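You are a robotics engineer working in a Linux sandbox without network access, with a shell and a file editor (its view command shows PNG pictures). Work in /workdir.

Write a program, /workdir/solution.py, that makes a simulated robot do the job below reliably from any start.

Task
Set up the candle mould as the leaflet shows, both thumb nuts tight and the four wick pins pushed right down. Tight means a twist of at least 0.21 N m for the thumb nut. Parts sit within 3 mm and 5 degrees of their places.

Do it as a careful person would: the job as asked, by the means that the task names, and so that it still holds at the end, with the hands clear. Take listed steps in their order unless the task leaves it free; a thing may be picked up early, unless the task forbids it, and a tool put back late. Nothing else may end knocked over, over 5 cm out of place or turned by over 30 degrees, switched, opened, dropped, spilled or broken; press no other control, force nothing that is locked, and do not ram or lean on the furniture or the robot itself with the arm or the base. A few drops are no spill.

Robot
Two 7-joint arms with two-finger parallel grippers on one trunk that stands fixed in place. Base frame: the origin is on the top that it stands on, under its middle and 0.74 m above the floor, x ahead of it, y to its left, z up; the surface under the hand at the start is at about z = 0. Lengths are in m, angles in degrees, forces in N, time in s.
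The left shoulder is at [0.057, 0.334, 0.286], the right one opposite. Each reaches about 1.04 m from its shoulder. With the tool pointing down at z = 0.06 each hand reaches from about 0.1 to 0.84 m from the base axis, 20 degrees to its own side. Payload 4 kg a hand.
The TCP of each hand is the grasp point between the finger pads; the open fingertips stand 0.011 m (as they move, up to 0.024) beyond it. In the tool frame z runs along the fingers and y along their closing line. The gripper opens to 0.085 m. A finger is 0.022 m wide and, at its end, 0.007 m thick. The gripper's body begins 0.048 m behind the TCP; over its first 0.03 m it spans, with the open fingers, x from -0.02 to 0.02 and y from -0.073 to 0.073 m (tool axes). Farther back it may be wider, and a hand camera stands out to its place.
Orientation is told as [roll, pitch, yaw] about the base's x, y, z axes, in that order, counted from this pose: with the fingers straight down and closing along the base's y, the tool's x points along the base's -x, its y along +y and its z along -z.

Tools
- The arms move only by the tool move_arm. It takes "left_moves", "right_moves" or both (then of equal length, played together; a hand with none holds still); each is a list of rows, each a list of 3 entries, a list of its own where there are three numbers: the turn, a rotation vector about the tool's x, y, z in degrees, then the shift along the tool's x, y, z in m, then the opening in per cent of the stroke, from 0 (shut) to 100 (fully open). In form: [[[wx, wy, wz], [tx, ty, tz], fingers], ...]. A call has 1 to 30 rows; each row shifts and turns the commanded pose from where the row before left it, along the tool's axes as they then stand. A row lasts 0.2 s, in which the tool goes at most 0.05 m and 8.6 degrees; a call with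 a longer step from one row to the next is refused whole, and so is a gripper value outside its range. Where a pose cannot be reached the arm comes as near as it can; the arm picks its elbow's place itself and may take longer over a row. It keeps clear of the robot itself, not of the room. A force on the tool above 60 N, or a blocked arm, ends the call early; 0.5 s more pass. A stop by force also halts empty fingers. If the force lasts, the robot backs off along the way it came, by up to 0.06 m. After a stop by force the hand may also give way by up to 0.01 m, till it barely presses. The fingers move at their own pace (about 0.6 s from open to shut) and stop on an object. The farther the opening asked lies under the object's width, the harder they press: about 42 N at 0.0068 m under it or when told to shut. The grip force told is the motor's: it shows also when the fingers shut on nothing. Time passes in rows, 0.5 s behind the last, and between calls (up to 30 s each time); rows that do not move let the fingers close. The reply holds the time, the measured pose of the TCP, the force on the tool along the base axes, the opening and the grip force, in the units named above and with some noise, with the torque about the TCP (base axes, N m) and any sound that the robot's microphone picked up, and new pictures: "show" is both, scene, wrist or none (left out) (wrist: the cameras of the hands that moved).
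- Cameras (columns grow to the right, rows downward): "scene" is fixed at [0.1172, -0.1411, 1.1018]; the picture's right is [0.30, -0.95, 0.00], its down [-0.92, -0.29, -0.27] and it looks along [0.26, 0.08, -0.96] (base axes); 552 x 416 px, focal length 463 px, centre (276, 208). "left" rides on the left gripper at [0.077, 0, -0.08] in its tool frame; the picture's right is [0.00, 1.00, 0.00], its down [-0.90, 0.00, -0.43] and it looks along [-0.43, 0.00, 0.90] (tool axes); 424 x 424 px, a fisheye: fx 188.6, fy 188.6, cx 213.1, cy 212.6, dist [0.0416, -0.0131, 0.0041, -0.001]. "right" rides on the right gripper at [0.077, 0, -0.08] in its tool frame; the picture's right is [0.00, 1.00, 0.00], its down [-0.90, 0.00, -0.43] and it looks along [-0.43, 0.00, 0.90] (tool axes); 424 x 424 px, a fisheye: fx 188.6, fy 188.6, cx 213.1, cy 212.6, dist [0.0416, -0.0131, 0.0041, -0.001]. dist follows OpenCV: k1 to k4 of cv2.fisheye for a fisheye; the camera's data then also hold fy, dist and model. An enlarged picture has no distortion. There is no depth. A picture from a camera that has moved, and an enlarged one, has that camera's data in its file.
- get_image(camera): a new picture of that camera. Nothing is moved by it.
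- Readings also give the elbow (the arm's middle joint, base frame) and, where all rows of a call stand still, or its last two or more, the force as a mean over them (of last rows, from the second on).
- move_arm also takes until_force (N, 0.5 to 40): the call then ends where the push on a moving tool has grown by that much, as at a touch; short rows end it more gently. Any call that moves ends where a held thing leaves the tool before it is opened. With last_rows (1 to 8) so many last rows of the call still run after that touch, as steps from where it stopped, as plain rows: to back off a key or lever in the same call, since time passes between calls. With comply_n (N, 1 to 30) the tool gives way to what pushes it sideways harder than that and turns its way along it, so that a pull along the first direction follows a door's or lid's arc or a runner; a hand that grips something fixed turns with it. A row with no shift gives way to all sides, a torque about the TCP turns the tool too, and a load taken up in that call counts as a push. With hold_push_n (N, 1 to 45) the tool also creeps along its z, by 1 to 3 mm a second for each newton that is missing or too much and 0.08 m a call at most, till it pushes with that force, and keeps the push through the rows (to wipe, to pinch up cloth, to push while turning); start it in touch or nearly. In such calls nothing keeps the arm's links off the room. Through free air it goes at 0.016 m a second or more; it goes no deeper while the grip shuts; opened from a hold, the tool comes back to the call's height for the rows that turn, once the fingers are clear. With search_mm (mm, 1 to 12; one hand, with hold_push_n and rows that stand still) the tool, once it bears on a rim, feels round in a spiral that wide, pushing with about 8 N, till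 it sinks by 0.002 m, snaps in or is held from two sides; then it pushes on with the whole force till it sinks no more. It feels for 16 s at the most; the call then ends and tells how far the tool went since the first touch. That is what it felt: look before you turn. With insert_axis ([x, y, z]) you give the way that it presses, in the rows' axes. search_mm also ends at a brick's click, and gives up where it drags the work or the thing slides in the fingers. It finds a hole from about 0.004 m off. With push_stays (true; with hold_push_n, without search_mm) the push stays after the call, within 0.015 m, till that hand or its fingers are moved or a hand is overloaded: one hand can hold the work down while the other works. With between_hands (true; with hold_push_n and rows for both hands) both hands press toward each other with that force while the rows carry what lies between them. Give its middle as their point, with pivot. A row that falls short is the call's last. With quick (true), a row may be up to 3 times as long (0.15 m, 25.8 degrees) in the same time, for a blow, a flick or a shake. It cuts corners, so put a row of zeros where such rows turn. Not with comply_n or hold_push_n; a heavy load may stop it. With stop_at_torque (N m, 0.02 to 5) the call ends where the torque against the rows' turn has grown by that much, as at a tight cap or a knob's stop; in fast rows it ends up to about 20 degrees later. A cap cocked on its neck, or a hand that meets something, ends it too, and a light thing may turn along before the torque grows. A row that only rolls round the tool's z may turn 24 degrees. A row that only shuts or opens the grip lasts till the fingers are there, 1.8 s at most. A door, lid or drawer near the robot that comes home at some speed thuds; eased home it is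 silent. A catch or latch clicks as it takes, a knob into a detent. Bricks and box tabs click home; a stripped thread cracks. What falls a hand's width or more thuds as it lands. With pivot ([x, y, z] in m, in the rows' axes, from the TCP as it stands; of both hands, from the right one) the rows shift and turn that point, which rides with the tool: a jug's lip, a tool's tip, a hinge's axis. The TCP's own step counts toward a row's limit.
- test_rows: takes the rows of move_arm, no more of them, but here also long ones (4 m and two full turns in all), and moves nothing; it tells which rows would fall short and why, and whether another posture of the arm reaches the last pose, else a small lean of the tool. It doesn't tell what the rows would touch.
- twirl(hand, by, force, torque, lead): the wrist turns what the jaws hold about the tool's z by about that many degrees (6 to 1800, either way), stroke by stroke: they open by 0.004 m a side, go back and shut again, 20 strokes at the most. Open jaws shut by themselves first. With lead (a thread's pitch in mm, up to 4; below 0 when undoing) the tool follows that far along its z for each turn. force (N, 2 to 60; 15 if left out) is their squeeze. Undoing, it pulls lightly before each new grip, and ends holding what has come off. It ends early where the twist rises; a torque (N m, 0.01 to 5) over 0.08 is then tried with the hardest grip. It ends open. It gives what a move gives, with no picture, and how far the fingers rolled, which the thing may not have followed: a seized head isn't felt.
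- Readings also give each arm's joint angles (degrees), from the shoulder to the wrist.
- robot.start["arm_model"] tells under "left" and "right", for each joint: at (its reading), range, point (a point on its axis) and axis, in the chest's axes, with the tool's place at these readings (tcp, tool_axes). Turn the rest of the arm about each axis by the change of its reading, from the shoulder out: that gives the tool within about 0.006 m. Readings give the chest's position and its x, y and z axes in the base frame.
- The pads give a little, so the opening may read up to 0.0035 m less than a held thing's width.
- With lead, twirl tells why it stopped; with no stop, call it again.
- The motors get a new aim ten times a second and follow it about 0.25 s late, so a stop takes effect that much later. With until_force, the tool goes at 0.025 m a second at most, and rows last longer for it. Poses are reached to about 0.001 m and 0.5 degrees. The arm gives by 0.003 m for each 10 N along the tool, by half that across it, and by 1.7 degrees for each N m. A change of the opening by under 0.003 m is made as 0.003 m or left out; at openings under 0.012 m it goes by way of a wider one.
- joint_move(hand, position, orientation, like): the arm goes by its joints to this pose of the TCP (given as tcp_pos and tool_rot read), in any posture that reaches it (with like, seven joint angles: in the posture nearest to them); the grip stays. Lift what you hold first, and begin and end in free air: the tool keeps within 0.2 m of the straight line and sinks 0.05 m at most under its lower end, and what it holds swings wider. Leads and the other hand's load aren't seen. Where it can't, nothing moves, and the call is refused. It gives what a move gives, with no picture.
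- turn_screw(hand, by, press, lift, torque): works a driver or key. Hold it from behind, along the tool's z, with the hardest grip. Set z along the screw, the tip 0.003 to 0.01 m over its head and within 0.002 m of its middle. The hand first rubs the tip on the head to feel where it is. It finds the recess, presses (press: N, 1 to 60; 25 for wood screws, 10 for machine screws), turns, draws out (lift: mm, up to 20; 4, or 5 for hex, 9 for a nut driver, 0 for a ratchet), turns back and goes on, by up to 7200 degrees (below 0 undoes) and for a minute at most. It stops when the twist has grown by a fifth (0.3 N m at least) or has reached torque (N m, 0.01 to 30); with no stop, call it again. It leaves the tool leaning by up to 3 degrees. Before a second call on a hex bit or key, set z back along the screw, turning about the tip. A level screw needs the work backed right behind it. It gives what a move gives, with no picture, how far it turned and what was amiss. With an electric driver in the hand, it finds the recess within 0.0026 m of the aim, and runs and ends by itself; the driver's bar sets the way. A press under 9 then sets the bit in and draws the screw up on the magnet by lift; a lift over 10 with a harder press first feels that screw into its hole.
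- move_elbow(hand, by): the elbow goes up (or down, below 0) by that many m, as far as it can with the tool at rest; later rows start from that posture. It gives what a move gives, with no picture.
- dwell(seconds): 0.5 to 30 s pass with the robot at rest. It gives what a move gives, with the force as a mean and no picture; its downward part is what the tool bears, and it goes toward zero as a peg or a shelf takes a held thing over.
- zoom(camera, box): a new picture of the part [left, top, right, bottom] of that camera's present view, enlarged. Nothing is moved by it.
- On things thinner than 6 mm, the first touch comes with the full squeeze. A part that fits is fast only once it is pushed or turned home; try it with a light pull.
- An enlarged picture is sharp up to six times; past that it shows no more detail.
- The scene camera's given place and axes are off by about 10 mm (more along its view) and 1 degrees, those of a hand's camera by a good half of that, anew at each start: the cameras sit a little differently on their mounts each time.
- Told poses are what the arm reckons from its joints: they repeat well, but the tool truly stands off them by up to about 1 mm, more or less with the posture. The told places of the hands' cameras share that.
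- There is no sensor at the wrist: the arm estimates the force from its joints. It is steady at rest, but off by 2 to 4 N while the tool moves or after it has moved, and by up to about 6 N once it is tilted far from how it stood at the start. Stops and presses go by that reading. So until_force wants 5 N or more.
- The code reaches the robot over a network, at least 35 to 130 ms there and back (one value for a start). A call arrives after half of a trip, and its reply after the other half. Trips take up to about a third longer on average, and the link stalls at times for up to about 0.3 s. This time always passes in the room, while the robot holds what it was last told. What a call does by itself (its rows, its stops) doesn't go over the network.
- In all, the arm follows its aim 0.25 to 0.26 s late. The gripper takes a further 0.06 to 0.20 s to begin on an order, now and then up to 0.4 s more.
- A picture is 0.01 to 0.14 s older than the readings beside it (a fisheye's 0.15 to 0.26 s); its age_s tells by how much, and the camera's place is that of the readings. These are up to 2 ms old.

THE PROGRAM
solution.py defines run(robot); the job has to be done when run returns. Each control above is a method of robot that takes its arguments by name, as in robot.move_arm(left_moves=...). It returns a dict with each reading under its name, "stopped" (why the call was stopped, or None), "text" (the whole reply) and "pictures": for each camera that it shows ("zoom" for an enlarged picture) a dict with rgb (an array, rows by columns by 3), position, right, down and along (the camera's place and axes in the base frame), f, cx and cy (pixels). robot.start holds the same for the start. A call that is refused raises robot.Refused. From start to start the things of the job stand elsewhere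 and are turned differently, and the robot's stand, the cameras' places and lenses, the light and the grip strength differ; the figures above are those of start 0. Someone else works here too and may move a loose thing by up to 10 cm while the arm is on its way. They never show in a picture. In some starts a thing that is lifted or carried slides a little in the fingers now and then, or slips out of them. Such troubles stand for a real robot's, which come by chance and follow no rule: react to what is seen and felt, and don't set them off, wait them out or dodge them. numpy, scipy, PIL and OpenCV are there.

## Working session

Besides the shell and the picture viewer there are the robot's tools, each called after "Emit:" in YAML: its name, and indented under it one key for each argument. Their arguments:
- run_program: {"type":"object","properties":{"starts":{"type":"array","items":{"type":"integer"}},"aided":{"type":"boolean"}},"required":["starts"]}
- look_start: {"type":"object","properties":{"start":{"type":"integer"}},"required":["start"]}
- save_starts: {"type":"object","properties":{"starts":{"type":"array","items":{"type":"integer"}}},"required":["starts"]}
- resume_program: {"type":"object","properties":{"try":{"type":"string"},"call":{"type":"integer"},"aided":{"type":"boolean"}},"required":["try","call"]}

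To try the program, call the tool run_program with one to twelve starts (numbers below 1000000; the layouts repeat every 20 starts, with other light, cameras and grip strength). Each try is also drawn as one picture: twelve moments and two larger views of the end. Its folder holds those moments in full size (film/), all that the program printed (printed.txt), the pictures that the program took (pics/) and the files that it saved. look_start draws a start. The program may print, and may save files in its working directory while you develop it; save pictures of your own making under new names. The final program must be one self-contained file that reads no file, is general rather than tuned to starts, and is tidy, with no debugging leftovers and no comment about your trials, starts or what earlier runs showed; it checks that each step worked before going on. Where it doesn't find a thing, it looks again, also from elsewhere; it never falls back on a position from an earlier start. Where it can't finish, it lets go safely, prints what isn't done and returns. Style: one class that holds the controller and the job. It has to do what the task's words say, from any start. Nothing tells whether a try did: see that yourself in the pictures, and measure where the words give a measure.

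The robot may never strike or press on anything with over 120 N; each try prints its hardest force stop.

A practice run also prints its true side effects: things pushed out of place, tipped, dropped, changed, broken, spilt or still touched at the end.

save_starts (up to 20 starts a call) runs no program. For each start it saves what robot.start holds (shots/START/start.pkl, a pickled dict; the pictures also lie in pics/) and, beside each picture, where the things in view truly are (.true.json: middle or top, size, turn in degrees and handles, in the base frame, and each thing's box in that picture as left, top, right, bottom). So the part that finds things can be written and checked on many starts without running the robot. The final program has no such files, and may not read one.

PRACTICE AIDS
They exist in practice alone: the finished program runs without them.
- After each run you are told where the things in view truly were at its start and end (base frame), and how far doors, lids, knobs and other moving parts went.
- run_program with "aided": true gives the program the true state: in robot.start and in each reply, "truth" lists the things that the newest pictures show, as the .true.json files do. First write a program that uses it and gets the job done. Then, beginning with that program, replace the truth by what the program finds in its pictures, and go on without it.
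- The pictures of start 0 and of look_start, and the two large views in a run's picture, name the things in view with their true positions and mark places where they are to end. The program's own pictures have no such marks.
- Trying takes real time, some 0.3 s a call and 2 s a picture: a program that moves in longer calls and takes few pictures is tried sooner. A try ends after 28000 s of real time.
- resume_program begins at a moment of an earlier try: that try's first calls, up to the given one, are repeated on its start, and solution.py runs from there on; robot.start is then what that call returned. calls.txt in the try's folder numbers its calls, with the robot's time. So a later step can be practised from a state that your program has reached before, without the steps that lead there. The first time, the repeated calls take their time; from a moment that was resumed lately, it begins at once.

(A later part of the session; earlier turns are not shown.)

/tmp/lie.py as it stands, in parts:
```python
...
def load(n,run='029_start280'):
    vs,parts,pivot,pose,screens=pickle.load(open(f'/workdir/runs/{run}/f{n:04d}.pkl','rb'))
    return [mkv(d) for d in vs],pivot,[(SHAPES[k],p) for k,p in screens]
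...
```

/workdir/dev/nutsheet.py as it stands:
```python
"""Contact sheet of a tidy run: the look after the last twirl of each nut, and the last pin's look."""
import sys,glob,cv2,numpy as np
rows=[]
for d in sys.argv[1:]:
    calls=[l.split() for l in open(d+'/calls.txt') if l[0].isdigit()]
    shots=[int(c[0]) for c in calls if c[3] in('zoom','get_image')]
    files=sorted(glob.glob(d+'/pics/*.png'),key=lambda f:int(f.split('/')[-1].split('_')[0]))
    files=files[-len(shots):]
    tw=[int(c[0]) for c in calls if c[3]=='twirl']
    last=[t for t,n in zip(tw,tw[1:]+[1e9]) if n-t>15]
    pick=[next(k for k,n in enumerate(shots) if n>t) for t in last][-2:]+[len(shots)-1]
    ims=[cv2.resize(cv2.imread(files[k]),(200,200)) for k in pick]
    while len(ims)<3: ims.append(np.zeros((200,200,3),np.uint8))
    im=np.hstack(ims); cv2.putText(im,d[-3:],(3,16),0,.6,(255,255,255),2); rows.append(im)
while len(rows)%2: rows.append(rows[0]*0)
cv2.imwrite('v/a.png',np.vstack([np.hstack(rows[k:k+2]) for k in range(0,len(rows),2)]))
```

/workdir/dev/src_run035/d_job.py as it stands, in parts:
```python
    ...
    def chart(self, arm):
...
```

Emit:
run_program:
  starts: [338,339,340,341,342,343,344,345,346]

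```text
start 338: the program ran to its end; ended at 1723 s after 917 calls; force stops 0; side effects: none; picture: runs/036_start338/film.png
truly, at the start (base frame, m): mould base middle [0.354, 0.058, 0.083], turned -89.0 degrees; silicone plug middle [0.151, 0.284, 0.013], turned -141.0 degrees; mould tube middle [0.161, 0.411, 0.045], turned 85.0 degrees; wick pin middle [0.441, -0.142, 0.084], turned -90.0 degrees; silicone plug middle [0.341, 0.388, 0.013], turned -57.0 degrees; mould tube middle [0.466, 0.347, 0.045], turned -169.0 degrees; wick pin middle [0.441, -0.181, 0.084], turned -90.0 degrees; silicone plug middle [0.157, 0.008, 0.013], turned 78.0 degrees; mould tube middle [0.414, 0.431, 0.045], turned 74.0 degrees; wick pin middle [0.441, -0.22, 0.084], turned -90.0 degrees; silicone plug middle [0.532, 0.364, 0.013], turned -125.0 degrees; mould tube middle [0.255, 0.338, 0.045], turned -156.0 degrees; wick pin middle [0.441, -0.259, 0.084], turned -90.0 degrees; pouring plate middle [0.255, 0.1, 0.019], turned -90.0 degrees; pin guide bar middle [0.475, 0.1, 0.017], turned -90.0 degrees; spacer middle [0.538, -0.179, 0.01], turned 147.0 degrees
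truly, at the end (base frame, m): mould base middle [0.354, 0.058, 0.083], turned -88.0 degrees; silicone plug middle [0.352, 0.148, 0.025], turned 170.0 degrees; mould tube middle [0.354, 0.087, 0.071], turned 117.0 degrees; wick pin middle [0.356, -0.032, 0.096], turned -88.0 degrees; silicone plug middle [0.356, -0.032, 0.025], turned -68.0 degrees; mould tube middle [0.356, -0.032, 0.071], turned 162.0 degrees; wick pin middle [0.355, 0.027, 0.096], turned -87.0 degrees; silicone plug middle [0.355, 0.027, 0.025], turned 130.0 degrees; mould tube middle [0.355, 0.027, 0.071], turned 46.0 degrees; wick pin middle [0.354, 0.087, 0.096], turned -88.0 degrees; silicone plug middle [0.353, 0.087, 0.025], turned 159.0 degrees; mould tube middle [0.352, 0.148, 0.071], turned 101.0 degrees; wick pin middle [0.352, 0.147, 0.096], turned -8.0 degrees; pouring plate middle [0.354, 0.058, 0.117], turned -88.0 degrees; pin guide bar middle [0.354, 0.057, 0.149], turned -88.0 degrees; spacer middle [0.358, -0.08, 0.133], turned -171.0 degrees

start 339: the program ran to its end; ended at 1871 s after 838 calls; force stops 0; side effects: none; picture: runs/036_start339/film.png
truly, at the start (base frame, m): mould base middle [0.346, -0.078, 0.083], turned 141.0 degrees; silicone plug middle [0.197, -0.237, 0.013], turned 18.0 degrees; mould tube middle [0.106, -0.01, 0.045], turned 162.0 degrees; wick pin middle [0.589, -0.248, 0.084], turned -45.0 degrees; silicone plug middle [0.342, 0.249, 0.013], turned -27.0 degrees; mould tube middle [0.179, 0.08, 0.045], turned 34.0 degrees; wick pin middle [0.617, -0.276, 0.084], turned -45.0 degrees; silicone plug middle [0.161, -0.069, 0.013], turned 70.0 degrees; mould tube middle [0.21, 0.145, 0.045], turned 139.0 degrees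; wick pin middle [0.644, -0.303, 0.084], turned -45.0 degrees; silicone plug middle [0.126, -0.139, 0.013], turned -43.0 degrees; mould tube middle [0.01, 0.101, 0.045], turned 39.0 degrees; wick pin middle [0.672, -0.331, 0.084], turned -45.0 degrees; pouring plate middle [0.3, -0.427, 0.007], turned -62.0 degrees; pin guide bar middle [0.442, -0.053, 0.017], turned -45.0 degrees; spacer middle [0.497, -0.261, 0.01], turned -179.0 degrees
truly, at the end (base frame, m): mould base middle [0.357, -0.094, 0.083], turned 136.0 degrees; silicone plug middle [0.379, -0.116, 0.025], turned 54.0 degrees; mould tube middle [0.292, -0.031, 0.071], turned 158.0 degrees; wick pin middle [0.421, -0.157, 0.096], turned -30.0 degrees; silicone plug middle [0.293, -0.032, 0.025], turned -61.0 degrees; mould tube middle [0.421, -0.158, 0.071], turned 71.0 degrees; wick pin middle [0.379, -0.115, 0.096], turned -18.0 degrees; silicone plug middle [0.336, -0.073, 0.025], turned 83.0 degrees; mould tube middle [0.379, -0.116, 0.071], turned 154.0 degrees; wick pin middle [0.336, -0.073, 0.096], turned -19.0 degrees; silicone plug middle [0.421, -0.158, 0.025], turned 2.0 degrees; mould tube middle [0.335, -0.073, 0.071], turned 81.0 degrees; wick pin middle [0.293, -0.031, 0.097], turned 44.0 degrees; pouring plate middle [0.357, -0.095, 0.118], turned -45.0 degrees; pin guide bar middle [0.357, -0.094, 0.149], turned -45.0 degrees; spacer middle [0.456, -0.191, 0.133], turned 177.0 degrees

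start 340: the program ran to its end; ended at 1737 s after 911 calls; force stops 0; side effects: none; picture: runs/036_start340/film.png
truly, at the start (base frame, m): mould base middle [0.385, -0.04, 0.083], turned -89.0 degrees; silicone plug middle [0.203, 0.024, 0.013], turned 124.0 degrees; mould tube middle [0.264, 0.1, 0.045], turned 3.0 degrees; wick pin middle [0.441, -0.292, 0.084], turned -90.0 degrees; silicone plug middle [0.2, 0.194, 0.013], turned 34.0 degrees; mould tube middle [0.398, 0.214, 0.045], turned 1.0 degrees; wick pin middle [0.441, -0.331, 0.084], turned -90.0 degrees; silicone plug middle [0.232, 0.36, 0.013], turned 62.0 degrees; mould tube middle [0.573, 0.207, 0.045], turned 45.0 degrees; wick pin middle [0.441, -0.37, 0.084], turned -90.0 degrees; silicone plug middle [0.385, 0.374, 0.013], turned -58.0 degrees; mould tube middle [0.302, 0.265, 0.045], turned -175.0 degrees; wick pin middle [0.441, -0.409, 0.084], turned -90.0 degrees; pouring plate middle [0.19, -0.206, 0.007], turned -89.0 degrees; pin guide bar middle [0.475, -0.05, 0.017], turned -90.0 degrees; spacer middle [0.338, -0.232, 0.01], turned 49.0 degrees
truly, at the end (base frame, m): mould base middle [0.385, -0.04, 0.083], turned -89.0 degrees; silicone plug middle [0.387, -0.13, 0.025], turned -159.0 degrees; mould tube middle [0.384, -0.011, 0.071], turned 25.0 degrees; wick pin middle [0.386, -0.07, 0.096], turned -37.0 degrees; silicone plug middle [0.385, -0.071, 0.025], turned -32.0 degrees; mould tube middle [0.387, -0.13, 0.071], turned -16.0 degrees; wick pin middle [0.384, -0.01, 0.096], turned -77.0 degrees; silicone plug middle [0.383, 0.05, 0.025], turned 26.0 degrees; mould tube middle [0.386, -0.071, 0.071], turned 37.0 degrees; wick pin middle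 [0.388, -0.131, 0.096], turned -87.0 degrees; silicone plug middle [0.384, -0.011, 0.025], turned -76.0 degrees; mould tube middle [0.383, 0.05, 0.071], turned 107.0 degrees; wick pin middle [0.383, 0.049, 0.096], turned 30.0 degrees; pouring plate middle [0.385, -0.04, 0.117], turned -89.0 degrees; pin guide bar middle [0.385, -0.041, 0.149], turned -89.0 degrees; spacer middle [0.382, 0.098, 0.134], turned 107.0 degrees

start 341: the program ran to its end; ended at 1335 s after 726 calls; force stops 0; side effects: none; picture: runs/036_start341/film.png
truly, at the start (base frame, m): mould base middle [0.387, -0.062, 0.083], turned -88.0 degrees; silicone plug middle [0.383, 0.383, 0.013], turned 94.0 degrees; mould tube middle [0.273, 0.217, 0.045], turned -89.0 degrees; wick pin middle [0.441, -0.292, 0.084], turned -90.0 degrees; silicone plug middle [0.394, 0.318, 0.013], turned -171.0 degrees; mould tube middle [0.387, 0.207, 0.045], turned -31.0 degrees; wick pin middle [0.441, -0.331, 0.084], turned -90.0 degrees; silicone plug middle [0.312, 0.312, 0.013], turned -167.0 degrees; mould tube middle [0.484, 0.234, 0.045], turned 26.0 degrees; wick pin middle [0.442, -0.37, 0.084], turned -90.0 degrees; silicone plug middle [0.052, 0.115, 0.013], turned 81.0 degrees; mould tube middle [0.267, 0.135, 0.045], turned 60.0 degrees; wick pin middle [0.442, -0.409, 0.084], turned -90.0 degrees; pouring plate middle [0.207, -0.092, 0.014], turned -56.0 degrees; pin guide bar middle [0.475, -0.05, 0.017], turned -90.0 degrees; spacer middle [0.387, -0.348, 0.01], turned -136.0 degrees
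truly, at the end (base frame, m): mould base middle [0.387, -0.062, 0.083], turned -88.0 degrees; silicone plug middle [0.386, -0.032, 0.025], turned 66.0 degrees; mould tube middle [0.383, 0.027, 0.071], turned -87.0 degrees; wick pin middle [0.391, -0.152, 0.096], turned -64.0 degrees; silicone plug middle [0.391, -0.152, 0.025], turned 156.0 degrees; mould tube middle [0.388, -0.093, 0.071], turned -47.0 degrees; wick pin middle [0.389, -0.092, 0.096], turned -67.0 degrees; silicone plug middle [0.388, -0.092, 0.025], turned -174.0 degrees; mould tube middle [0.391, -0.152, 0.071], turned 14.0 degrees; wick pin middle [0.387, -0.033, 0.096], turned -65.0 degrees; silicone plug middle [0.384, 0.028, 0.025], turned 32.0 degrees; mould tube middle [0.386, -0.033, 0.071], turned 83.0 degrees; wick pin middle [0.384, 0.028, 0.096], turned -7.0 degrees; pouring plate middle [0.387, -0.062, 0.117], turned -88.0 degrees; pin guide bar middle [0.388, -0.062, 0.149], turned -88.0 degrees; spacer middle [0.382, 0.076, 0.134], turned -87.0 degrees

start 342: the program ran to its end; ended at 1462 s after 791 calls; force stops 0; side effects: none; picture: runs/036_start342/film.png
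truly, at the start (base frame, m): mould base middle [0.394, 0.028, 0.083], turned -93.0 degrees; silicone plug middle [0.208, 0.25, 0.013], turned -5.0 degrees; mould tube middle [0.378, 0.291, 0.045], turned -35.0 degrees; wick pin middle [0.441, -0.192, 0.084], turned -90.0 degrees; silicone plug middle [0.206, 0.4, 0.013], turned 92.0 degrees; mould tube middle [0.15, 0.164, 0.045], turned 38.0 degrees; wick pin middle [0.441, -0.231, 0.084], turned -90.0 degrees; silicone plug middle [0.578, 0.294, 0.013], turned -173.0 degrees; mould tube middle [0.461, 0.402, 0.045], turned 28.0 degrees; wick pin middle [0.441, -0.27, 0.084], turned -90.0 degrees; silicone plug middle [0.308, 0.414, 0.013], turned 165.0 degrees; mould tube middle [0.484, 0.277, 0.045], turned -124.0 degrees; wick pin middle [0.441, -0.309, 0.084], turned -90.0 degrees; pouring plate middle [0.097, -0.072, 0.007], turned 88.0 degrees; pin guide bar middle [0.475, 0.05, 0.017], turned -90.0 degrees; spacer middle [0.217, -0.058, 0.01], turned 18.0 degrees
truly, at the end (base frame, m): mould base middle [0.394, 0.028, 0.083], turned -93.0 degrees; silicone plug middle [0.396, 0.058, 0.025], turned -8.0 degrees; mould tube middle [0.39, -0.063, 0.071], turned -117.0 degrees; wick pin middle [0.39, -0.063, 0.096], turned -82.0 degrees; silicone plug middle [0.399, 0.118, 0.025], turned 0.0 degrees; mould tube middle [0.399, 0.118, 0.071], turned 37.0 degrees; wick pin middle [0.393, -0.003, 0.096], turned -82.0 degrees; silicone plug middle [0.39, -0.062, 0.025], turned 165.0 degrees; mould tube middle [0.395, 0.058, 0.071], turned 14.0 degrees; wick pin middle [0.396, 0.058, 0.096], turned -82.0 degrees; silicone plug middle [0.393, -0.003, 0.025], turned 162.0 degrees; mould tube middle [0.393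, -0.003, 0.071], turned -137.0 degrees; wick pin middle [0.399, 0.118, 0.096], turned -52.0 degrees; pouring plate middle [0.394, 0.028, 0.117], turned 87.0 degrees; pin guide bar middle [0.395, 0.028, 0.149], turned -93.0 degrees; spacer middle [0.388, -0.11, 0.133], turned -25.0 degrees

start 343: the program ran to its end; ended at 1437 s after 765 calls; force stops 0; side effects: none; picture: runs/036_start343/film.png
truly, at the start (base frame, m): mould base middle [0.395, -0.078, 0.083], turned -88.0 degrees; silicone plug middle [0.35, 0.121, 0.013], turned -84.0 degrees; mould tube middle [0.127, 0.144, 0.045], turned -22.0 degrees; wick pin middle [0.441, -0.292, 0.084], turned -90.0 degrees; silicone plug middle [0.149, 0.223, 0.013], turned -12.0 degrees; mould tube middle [0.417, 0.291, 0.045], turned 113.0 degrees; wick pin middle [0.441, -0.331, 0.084], turned -90.0 degrees; silicone plug middle [0.171, 0.028, 0.013], turned -54.0 degrees; mould tube middle [0.506, 0.165, 0.045], turned 149.0 degrees; wick pin middle [0.442, -0.37, 0.084], turned -90.0 degrees; silicone plug middle [0.23, 0.127, 0.013], turned 82.0 degrees; mould tube middle [0.506, 0.316, 0.045], turned -137.0 degrees; wick pin middle [0.442, -0.409, 0.084], turned -90.0 degrees; pouring plate middle [0.275, -0.098, 0.019], turned -88.0 degrees; pin guide bar middle [0.475, -0.05, 0.017], turned -90.0 degrees; spacer middle [0.26, -0.476, 0.01], turned -102.0 degrees
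truly, at the end (base frame, m): mould base middle [0.395, -0.078, 0.083], turned -88.0 degrees; silicone plug middle [0.399, -0.167, 0.025], turned -112.0 degrees; mould tube middle [0.399, -0.167, 0.071], turned -79.0 degrees; wick pin middle [0.399, -0.168, 0.096], turned -86.0 degrees; silicone plug middle [0.392, 0.012, 0.025], turned -85.0 degrees; mould tube middle [0.394, -0.048, 0.071], turned 106.0 degrees; wick pin middle [0.397, -0.108, 0.096], turned -86.0 degrees; silicone plug middle [0.396, -0.108, 0.025], turned 9.0 degrees; mould tube middle [0.396, -0.108, 0.071], turned 141.0 degrees; wick pin middle [0.394, -0.048, 0.096], turned -87.0 degrees; silicone plug middle [0.394, -0.048, 0.025], turned 125.0 degrees; mould tube middle [0.392, 0.011, 0.071], turned -145.0 degrees; wick pin middle [0.392, 0.012, 0.096], turned 12.0 degrees; pouring plate middle [0.395, -0.078, 0.117], turned -88.0 degrees; pin guide bar middle [0.396, -0.078, 0.149], turned -88.0 degrees; spacer middle [0.401, -0.215, 0.133], turned 48.0 degrees

start 344: the program ran to its end; ended at 1695 s after 846 calls; force stops 0; side effects: none; picture: runs/036_start344/film.png
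truly, at the start (base frame, m): mould base middle [0.275, 0.022, 0.083], turned 81.0 degrees; silicone plug middle [0.322, 0.308, 0.013], turned -167.0 degrees; mould tube middle [0.325, 0.374, 0.045], turned 111.0 degrees; wick pin middle [0.341, -0.242, 0.084], turned -90.0 degrees; silicone plug middle [0.408, 0.228, 0.013], turned -66.0 degrees; mould tube middle [0.166, 0.358, 0.045], turned 122.0 degrees; wick pin middle [0.341, -0.281, 0.084], turned -90.0 degrees; silicone plug middle [0.101, 0.189, 0.013], turned -91.0 degrees; mould tube middle [0.158, 0.216, 0.045], turned 177.0 degrees; wick pin middle [0.341, -0.32, 0.084], turned -90.0 degrees; silicone plug middle [0.251, 0.263, 0.013], turned -130.0 degrees; mould tube middle [0.239, 0.397, 0.045], turned 12.0 degrees; wick pin middle [0.341, -0.359, 0.084], turned -90.0 degrees; pouring plate middle [0.155, 0.0, 0.019], turned -90.0 degrees; pin guide bar middle [0.375, 0.0, 0.017], turned -90.0 degrees; spacer middle [0.427, -0.319, 0.01], turned 13.0 degrees
truly, at the end (base frame, m): mould base middle [0.275, 0.022, 0.083], turned 81.0 degrees; silicone plug middle [0.289, 0.111, 0.025], turned 135.0 degrees; mould tube middle [0.26, -0.067, 0.071], turned 65.0 degrees; wick pin middle [0.26, -0.067, 0.096], turned -54.0 degrees; silicone plug middle [0.28, 0.052, 0.025], turned -30.0 degrees; mould tube middle [0.29, 0.111, 0.071], turned -38.0 degrees; wick pin middle [0.271, -0.008, 0.096], turned -49.0 degrees; silicone plug middle [0.261, -0.067, 0.025], turned -150.0 degrees; mould tube middle [0.27, -0.008, 0.071], turned -173.0 degrees; wick pin middle [0.28, 0.051, 0.096], turned -88.0 degrees; silicone plug middle [0.27, -0.007, 0.025], turned 170.0 degrees; mould tube middle [0.28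, 0.051, 0.071], turned -17.0 degrees; wick pin middle [0.289, 0.11, 0.096], turned 32.0 degrees; pouring plate middle [0.275, 0.022, 0.117], turned -99.0 degrees; pin guide bar middle [0.275, 0.021, 0.148], turned -99.0 degrees; spacer middle [0.253, -0.114, 0.133], turned 14.0 degrees

start 345: the program ran to its end; ended at 1403 s after 746 calls; force stops 0; side effects: none; picture: runs/036_start345/film.png
truly, at the start (base frame, m): mould base middle [0.324, -0.011, 0.083], turned -84.0 degrees; silicone plug middle [0.084, -0.062, 0.013], turned 135.0 degrees; mould tube middle [0.377, 0.215, 0.045], turned -126.0 degrees; wick pin middle [0.391, -0.242, 0.084], turned -90.0 degrees; silicone plug middle [0.154, 0.233, 0.013], turned -163.0 degrees; mould tube middle [0.453, 0.274, 0.045], turned -28.0 degrees; wick pin middle [0.391, -0.281, 0.084], turned -90.0 degrees; silicone plug middle [0.196, 0.343, 0.013], turned -113.0 degrees; mould tube middle [0.404, 0.425, 0.045], turned 53.0 degrees; wick pin middle [0.391, -0.32, 0.084], turned -90.0 degrees; silicone plug middle [0.241, 0.271, 0.013], turned 115.0 degrees; mould tube middle [0.305, 0.355, 0.045], turned -80.0 degrees; wick pin middle [0.391, -0.359, 0.084], turned -90.0 degrees; pouring plate middle [0.205, 0.0, 0.019], turned -90.0 degrees; pin guide bar middle [0.425, 0.0, 0.017], turned -90.0 degrees; spacer middle [0.183, -0.225, 0.01], turned -105.0 degrees
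truly, at the end (base frame, m): mould base middle [0.324, -0.011, 0.083], turned -84.0 degrees; silicone plug middle [0.333, -0.1, 0.025], turned -179.0 degrees; mould tube middle [0.333, -0.101, 0.071], turned -81.0 degrees; wick pin middle [0.327, -0.04, 0.096], turned -74.0 degrees; silicone plug middle [0.328, -0.041, 0.025], turned 133.0 degrees; mould tube middle [0.322, 0.019, 0.071], turned -41.0 degrees; wick pin middle [0.333, -0.1, 0.096], turned -83.0 degrees; silicone plug middle [0.316, 0.079, 0.025], turned -129.0 degrees; mould tube middle [0.316, 0.078, 0.071], turned 49.0 degrees; wick pin middle [0.322, 0.019, 0.096], turned -83.0 degrees; silicone plug middle [0.322, 0.019, 0.025], turned 101.0 degrees; mould tube middle [0.327, -0.041, 0.071], turned -103.0 degrees; wick pin middle [0.316, 0.08, 0.097], turned 6.0 degrees; pouring plate middle [0.325, -0.012, 0.118], turned -84.0 degrees; pin guide bar middle [0.325, -0.011, 0.149], turned -84.0 degrees; spacer middle [0.338, -0.148, 0.133], turned -79.0 degrees

start 346: the program ran to its end; ended at 1634 s after 891 calls; force stops 0; side effects: none; picture: runs/036_start346/film.png
truly, at the start (base frame, m): mould base middle [0.354, 0.139, 0.083], turned -93.0 degrees; silicone plug middle [0.144, 0.387, 0.013], turned -135.0 degrees; mould tube middle [0.224, 0.407, 0.045], turned 127.0 degrees; wick pin middle [0.441, -0.142, 0.084], turned -90.0 degrees; silicone plug middle [0.274, 0.341, 0.013], turned -93.0 degrees; mould tube middle [0.385, 0.365, 0.045], turned -97.0 degrees; wick pin middle [0.441, -0.181, 0.084], turned -90.0 degrees; silicone plug middle [0.114, 0.229, 0.013], turned -152.0 degrees; mould tube middle [0.373, 0.467, 0.045], turned -70.0 degrees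; wick pin middle [0.441, -0.22, 0.084], turned -90.0 degrees; silicone plug middle [0.561, 0.426, 0.013], turned 127.0 degrees; mould tube middle [0.483, 0.336, 0.045], turned 95.0 degrees; wick pin middle [0.441, -0.259, 0.084], turned -90.0 degrees; pouring plate middle [0.255, 0.1, 0.019], turned -90.0 degrees; pin guide bar middle [0.462, 0.104, 0.017], turned -93.0 degrees; spacer middle [0.209, -0.336, 0.01], turned -97.0 degrees
truly, at the end (base frame, m): mould base middle [0.354, 0.139, 0.083], turned -92.0 degrees; silicone plug middle [0.359, 0.228, 0.025], turned 164.0 degrees; mould tube middle [0.359, 0.229, 0.071], turned 6.0 degrees; wick pin middle [0.351, 0.049, 0.096], turned -71.0 degrees; silicone plug middle [0.353, 0.109, 0.025], turned -77.0 degrees; mould tube middle [0.353, 0.109, 0.071], turned -109.0 degrees; wick pin middle [0.353, 0.109, 0.096], turned -83.0 degrees; silicone plug middle [0.356, 0.169, 0.025], turned 175.0 degrees; mould tube middle [0.356, 0.169, 0.071], turned -74.0 degrees; wick pin middle [0.356, 0.169, 0.096], turned -81.0 degrees; silicone plug middle [0.351, 0.049, 0.025], turned 74.0 degrees; mould tube middle [0.351, 0.049, 0.071], turned 93.0 degrees; wick pin middle [0.358, 0.229, 0.096], turned -93.0 degrees; pouring plate middle [0.355, 0.139, 0.117], turned -93.0 degrees; pin guide bar middle [0.355, 0.138, 0.149], turned -92.0 degrees; spacer middle [0.36, 0.277, 0.134], turned -30.0 degrees
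```

```bash
cd /workdir && md5sum solution.py runs/036_start338/solution.py && for d in runs/036_start3*; do echo "$d printed: [$(head -c 300 $d/printed.txt)] twirls: $(grep twirl $d/calls.txt | awk '{printf "%s ",$1}') | get_image: $(grep get_image $d/calls.txt | awk '{printf "%s ",$1}')"; done; python dev/nutsheet.py runs/036_start3*
```

```text
02cbe5f978319e8c4473dbe63f3eea7e  solution.py
02cbe5f978319e8c4473dbe63f3eea7e  runs/036_start338/solution.py
runs/036_start338 printed: [] twirls: 680 687 690 693 696 724 731 734 737  | get_image: 31 38 50 62 307 317 480 490 
runs/036_start339 printed: [] twirls: 540 547 550 553 556 559 601 604 607 610 641 648 651 654 657 660 663 666  | get_image: 31 38 50 62 236 246 581 591 
runs/036_start340 printed: [] twirls: 628 635 638 641 644 719 726 729 732  | get_image: 31 38 50 62 345 355 586 596 
runs/036_start341 printed: [] twirls: 496 503 506 509 512 543 550 553 556  | get_image: 31 38 50 62 
runs/036_start342 printed: [] twirls: 553 560 563 566 569 572 599 606 609 612  | get_image: 31 38 50 62 185 195 
runs/036_start343 printed: [] twirls: 505 512 515 518 521 568 575 578 581 584 587  | get_image: 32 39 51 63 
runs/036_start344 printed: [] twirls: 587 594 597 600 603 606 652 659 662 665 668 671  | get_image: 32 39 51 63 73 100 125 
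runs/036_start345 printed: [] twirls: 490 497 500 503 506 509 555 562 565 568  | get_image: 31 38 50 62 
runs/036_start346 printed: [] twirls: 613 620 623 626 629 675 682 685 688 691  | get_image: 31 38 50 62 75 106 116 
```

View /workdir/v/a.png

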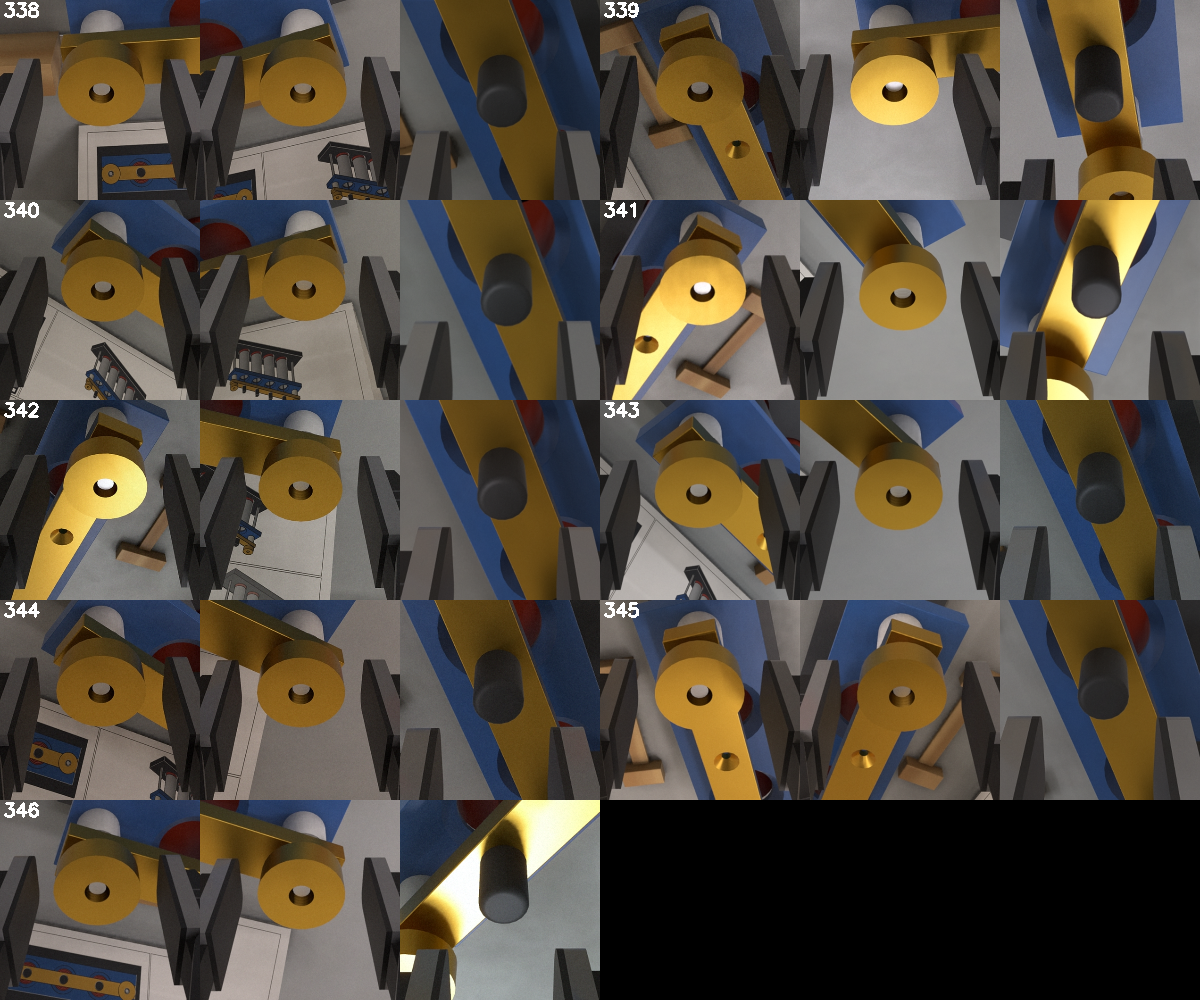

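View /workdir/runs/036_start339/film.png

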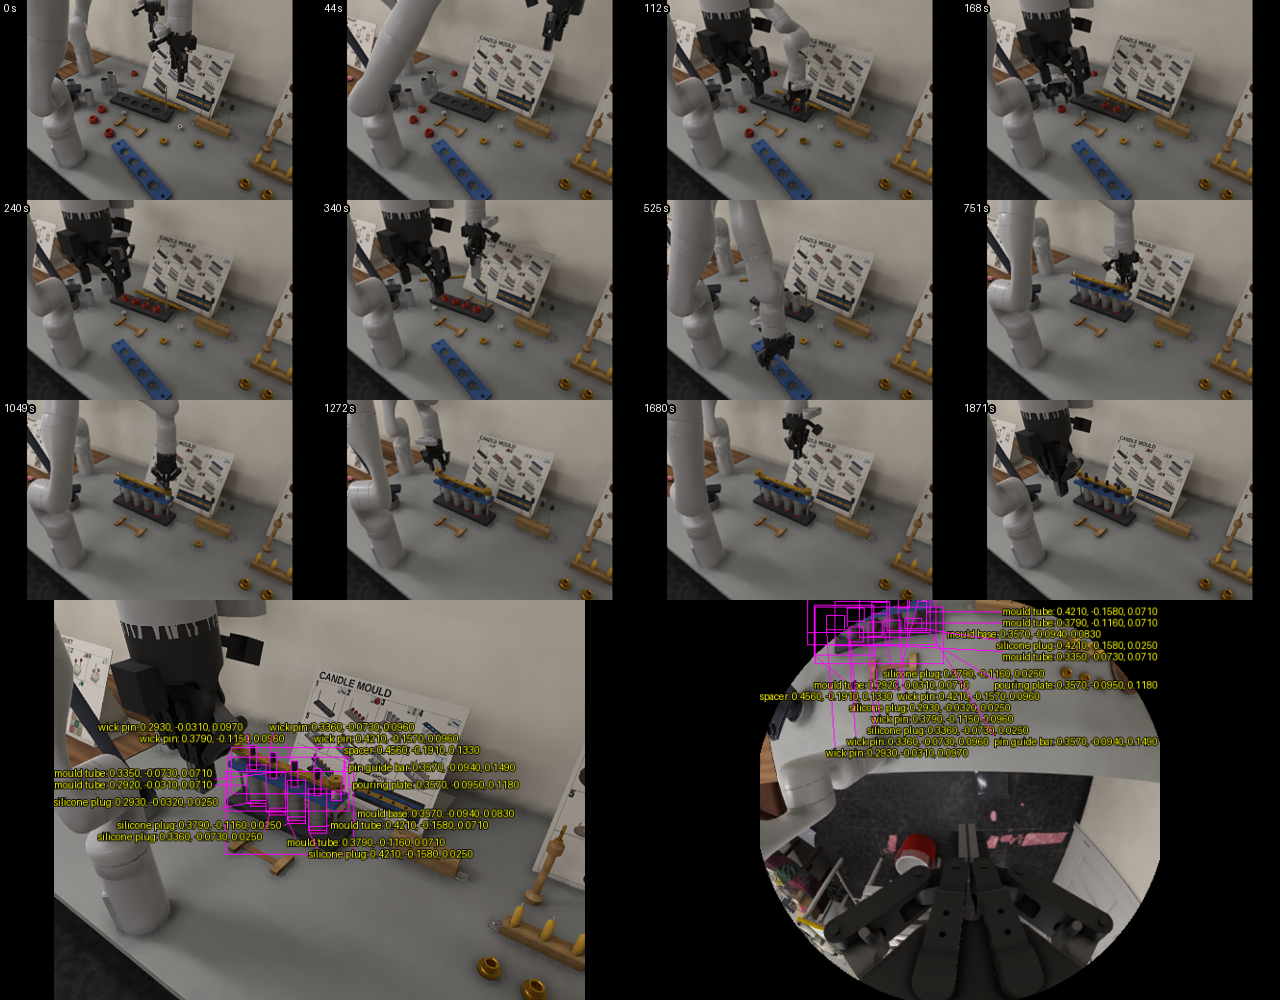

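```bash
cd /workdir && sed -n 538,612p runs/036_start339/calls.txt | awk '{printf "%s:%s:%s  ",$1,$2,$4}'; echo; python - <<'E'
import glob,cv2,json,numpy as np
d='runs/036_start339'
calls=[l.split() for l in open(d+'/calls.txt') if l[0].isdigit()]
shots=[int(c[0]) for c in calls if c[3] in('zoom','get_image')]
files=sorted(glob.glob(d+'/pics/*.png'),key=lambda f:int(f.split('/')[-1].split('_')[0]))[-len(shots):]
sel=[(n,f) for n,f in zip(shots,files) if 525<=n<=612 and not 582<=n<=587 and not 592<=n<=597]
ims=[]
for n,f in sel:
    j=json.load(open(f[:-4]+'.json')); 
    print(n,np.round(np.array(j.get('position',j.get('camera',{}).get('position',0)))*1000))
    im=cv2.resize(cv2.imread(f),(200,200)); cv2.putText(im,str(n),(3,16),0,.6,(255,255,255),2); ims.append(im)
while len(ims)%6: ims.append(ims[0]*0)
cv2.imwrite('v/a.png',np.vstack([np.hstack(ims[k:k+6]) for k in range(0,len(ims),6)]))
E
```

```text
538:727.4:move_arm  539:727.4:zoom  540:751.2:twirl  541:752.1:move_arm  542:752.9:move_arm  543:752.9:zoom  544:753.7:move_arm  545:753.7:zoom  546:756.5:move_arm  547:818.5:twirl  548:818.6:zoom  549:819.8:move_arm  550:879.6:twirl  551:879.7:zoom  552:880.9:move_arm  553:940.2:twirl  554:940.2:zoom  555:941.4:move_arm  556:980.6:twirl  557:980.7:zoom  558:981.9:move_arm  559:1048.7:twirl  560:1048.8:zoom  561:1049.7:move_arm  562:1050.5:move_arm  563:1054.8:joint_move  564:1055.9:dwell  565:1057.2:move_arm  566:1057.3:zoom  567:1057.3:zoom  568:1062.8:joint_move  569:1063.8:dwell  570:1067.1:joint_move  571:1071.9:joint_move  572:1074.9:joint_move  573:1075.9:dwell  574:1077.1:move_arm  575:1077.1:zoom  576:1077.2:zoom  577:1077.2:zoom  578:1077.3:zoom  579:1077.4:zoom  580:1077.4:zoom  581:1077.5:get_image  582:1079.3:joint_move  583:1080.3:dwell  584:1081.0:move_arm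  585:1081.1:zoom  586:1081.2:zoom  587:1081.2:zoom  588:1081.3:zoom  589:1081.3:zoom  590:1081.4:zoom  591:1081.4:get_image  592:1088.2:joint_move  593:1089.2:dwell  594:1090.0:move_arm  595:1090.0:zoom  596:1090.1:zoom  597:1090.6:zoom  598:1091.8:move_arm  599:1091.8:zoom  600:1094.6:move_arm  601:1132.6:twirl  602:1132.6:zoom  603:1133.8:move_arm  604:1170.3:twirl  605:1170.4:zoom  606:1171.5:move_arm  607:1185.3:twirl  608:1185.3:zoom  609:1186.5:move_arm  610:1200.5:twirl  611:1200.5:zoom  612:1201.5:move_arm  
530 [ 527. -138.  308.]
531 [ 527. -138.  308.]
532 [ 527. -138.  308.]
534 [ 525. -139.  285.]
537 [ 525. -139.  272.]
539 [ 523. -140.  272.]
543 [ 377. -194.  300.]
545 [ 377. -194.  300.]
548 [ 382. -140.  268.]
551 [ 382. -140.  264.]
554 [ 421. -236.  262.]
557 [ 422. -235.  261.]
560 [469. -87. 258.]
566 [ 520. -127.  304.]
567 [ 520. -127.  304.]
575 [ 317. -144.  500.]
576 [ 317. -144.  500.]
577 [ 317. -144.  500.]
578 [ 317. -144.  500.]
579 [ 317. -144.  500.]
580 [ 317. -144.  500.]
581 [ 317. -144.  500.]
588 [ 182. -180.  501.]
589 [ 182. -180.  501.]
590 [ 182. -180.  501.]
591 [ 182. -180.  501.]
599 [ 494. -257.  306.]
602 [ 495. -258.  261.]
605 [ 496. -257.  262.]
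608 [ 446. -267.  261.]
611 [ 488. -261.  261.]
```

View /workdir/v/a.png

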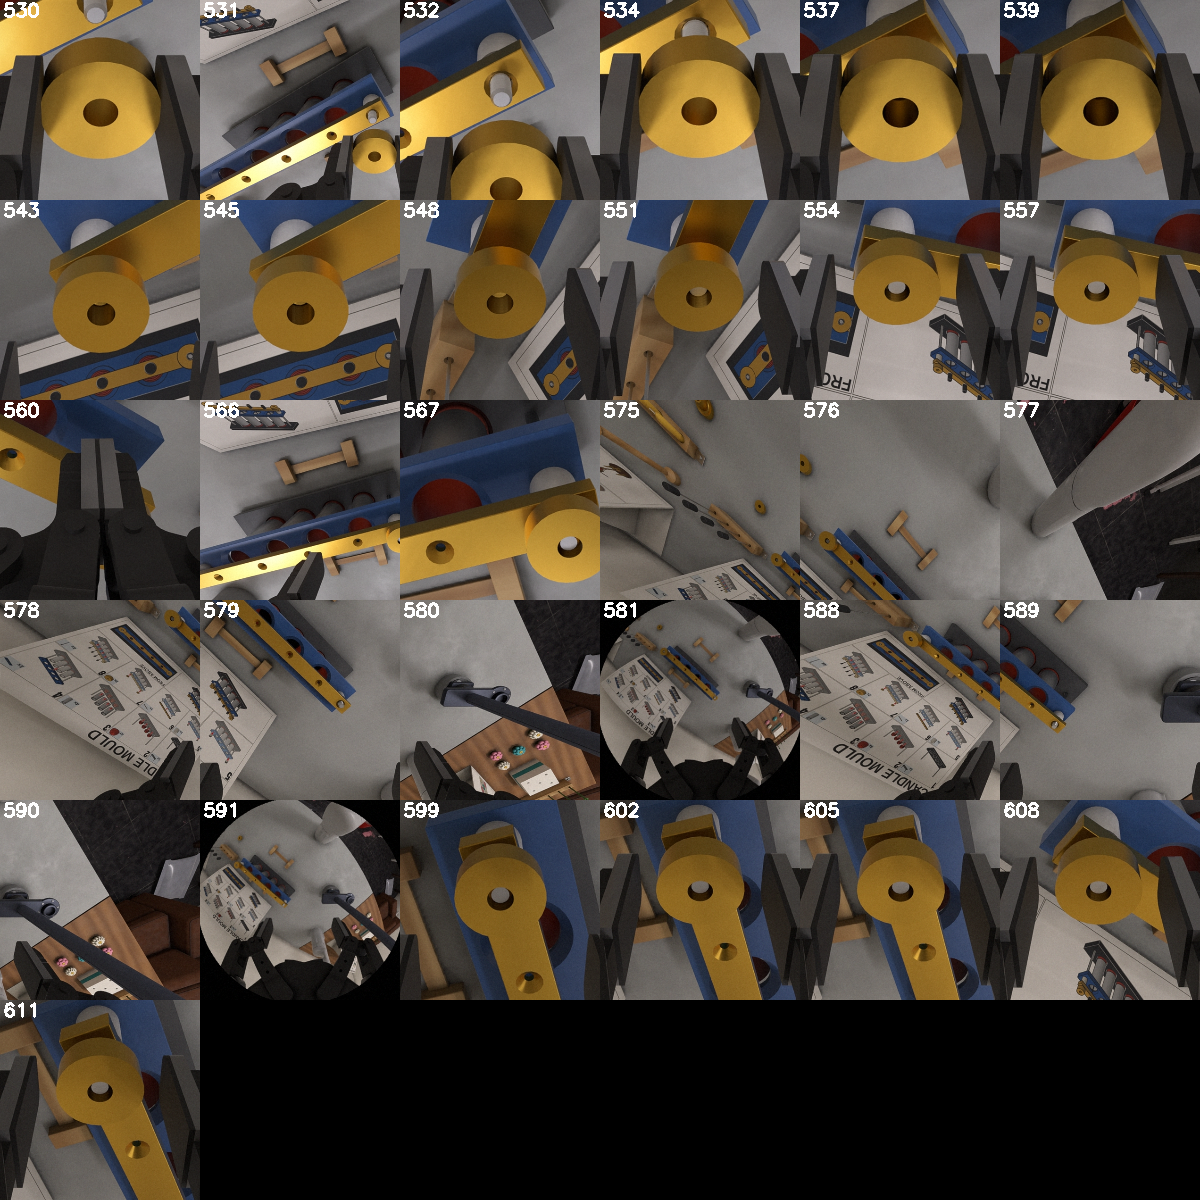

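```bash
cd /workdir && cat > dev/seeksheet.py <<'E'
"""For each search after the survey of a tidy run: the pictures that came before its first chart."""
import sys,glob,cv2,numpy as np
rows=[]
for d in sys.argv[1:]:
    calls=[l.split() for l in open(d+'/calls.txt') if l[0].isdigit()]
    shots=[(int(c[0]),c[3]) for c in calls if c[3] in('zoom','get_image')]
    files=sorted(glob.glob(d+'/pics/*.png'),key=lambda f:int(f.split('/')[-1].split('_')[0]))[-len(shots):]
    g=[k for k,(n,w) in enumerate(shots) if w=='get_image']
    for a,b in zip(g,g[1:]):
        if shots[b][0]-shots[a][0]>15 and shots[b][0]>80:
            ks=list(range(b-13,b-6))+[b]
            ims=[]
            for k in ks:
                im=cv2.resize(cv2.imread(files[k]),(150,150)); cv2.putText(im,f'{d[-3:]}:{shots[k][0]}',(3,14),0,.45,(0,255,0),1); ims.append(im)
            rows.append(np.hstack(ims))
print(len(rows))
h=(len(rows)+1)//2
cv2.imwrite('v/a.png',np.vstack(rows[:h])); cv2.imwrite('v/b.png',np.vstack(rows[h:]))
E
python dev/seeksheet.py runs/035_start3* runs/036_start3*
```

```text
20
```

View /workdir/v/a.png

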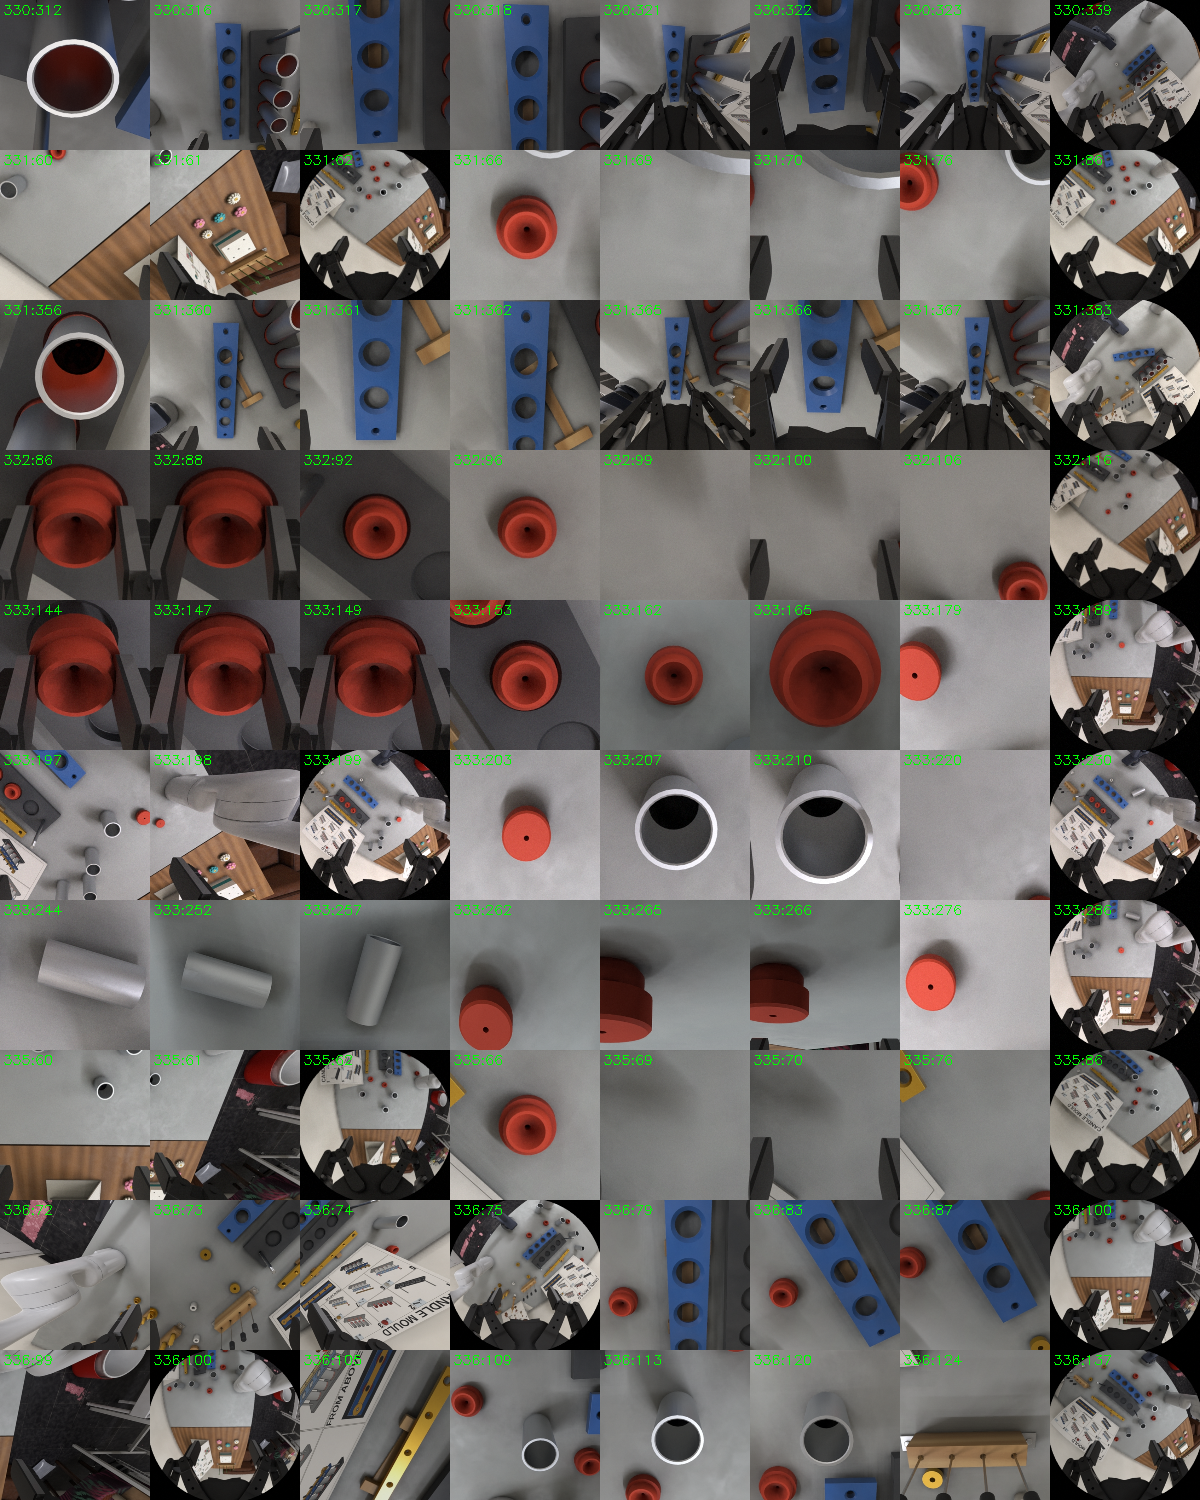

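View /workdir/v/b.png

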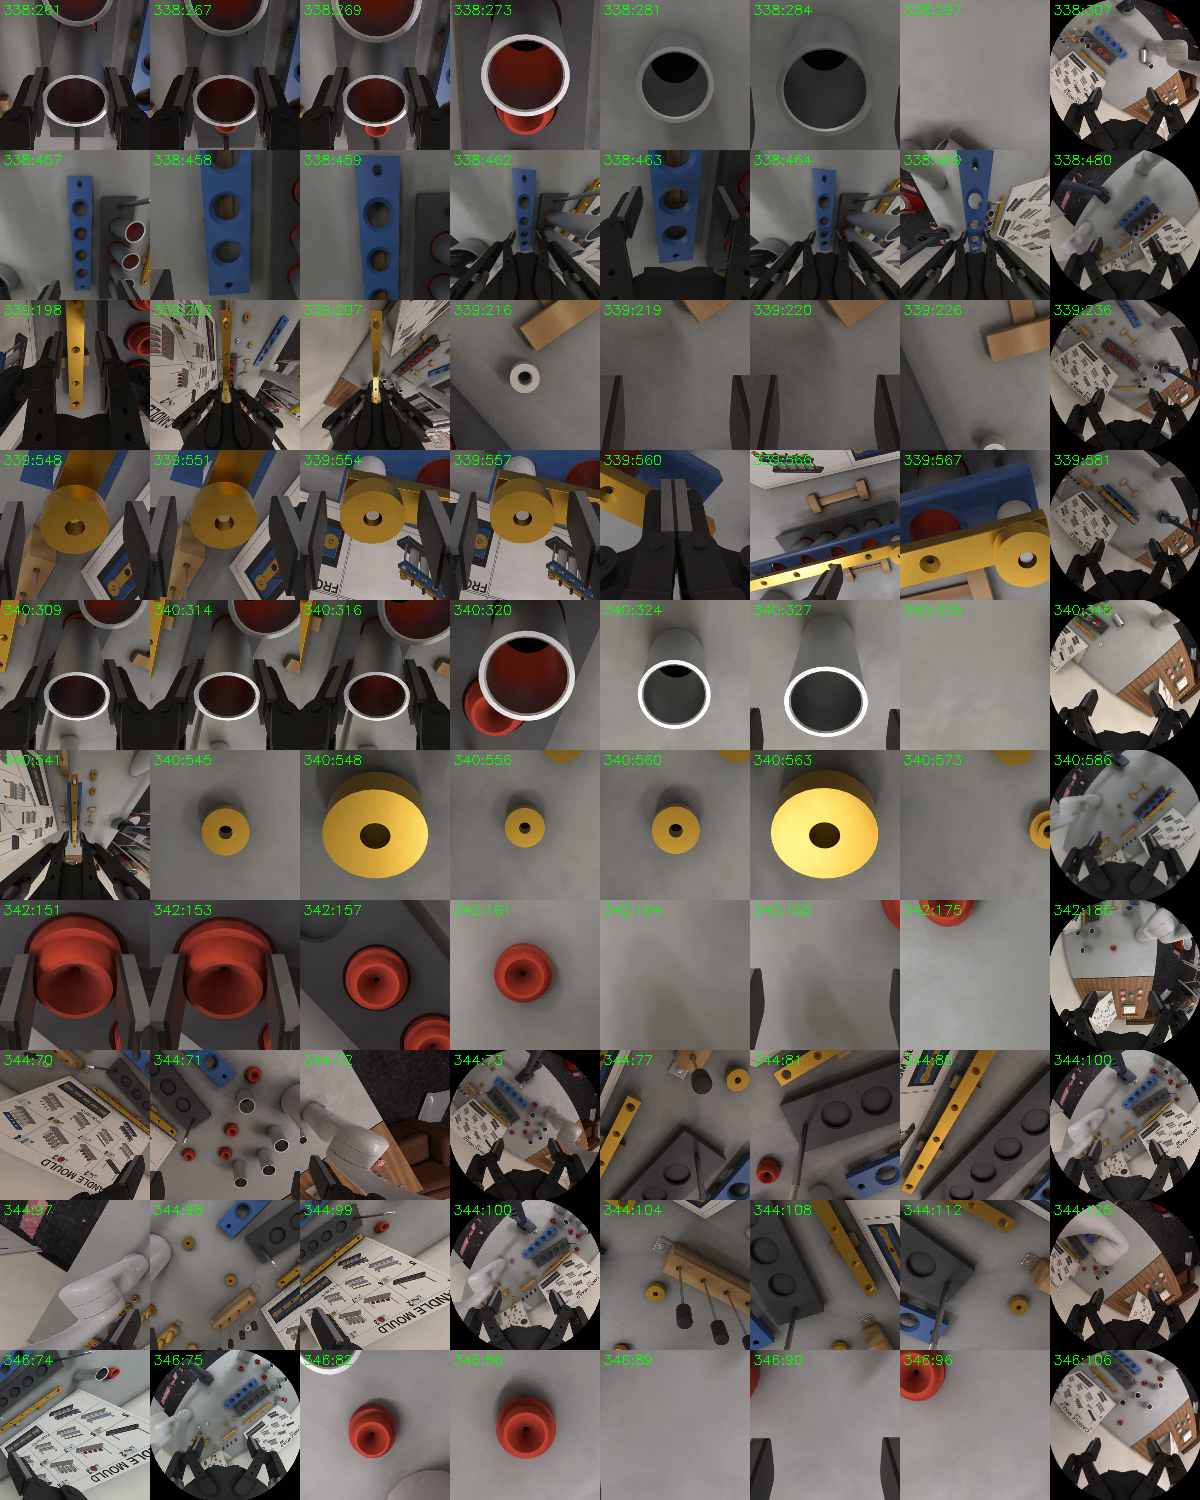

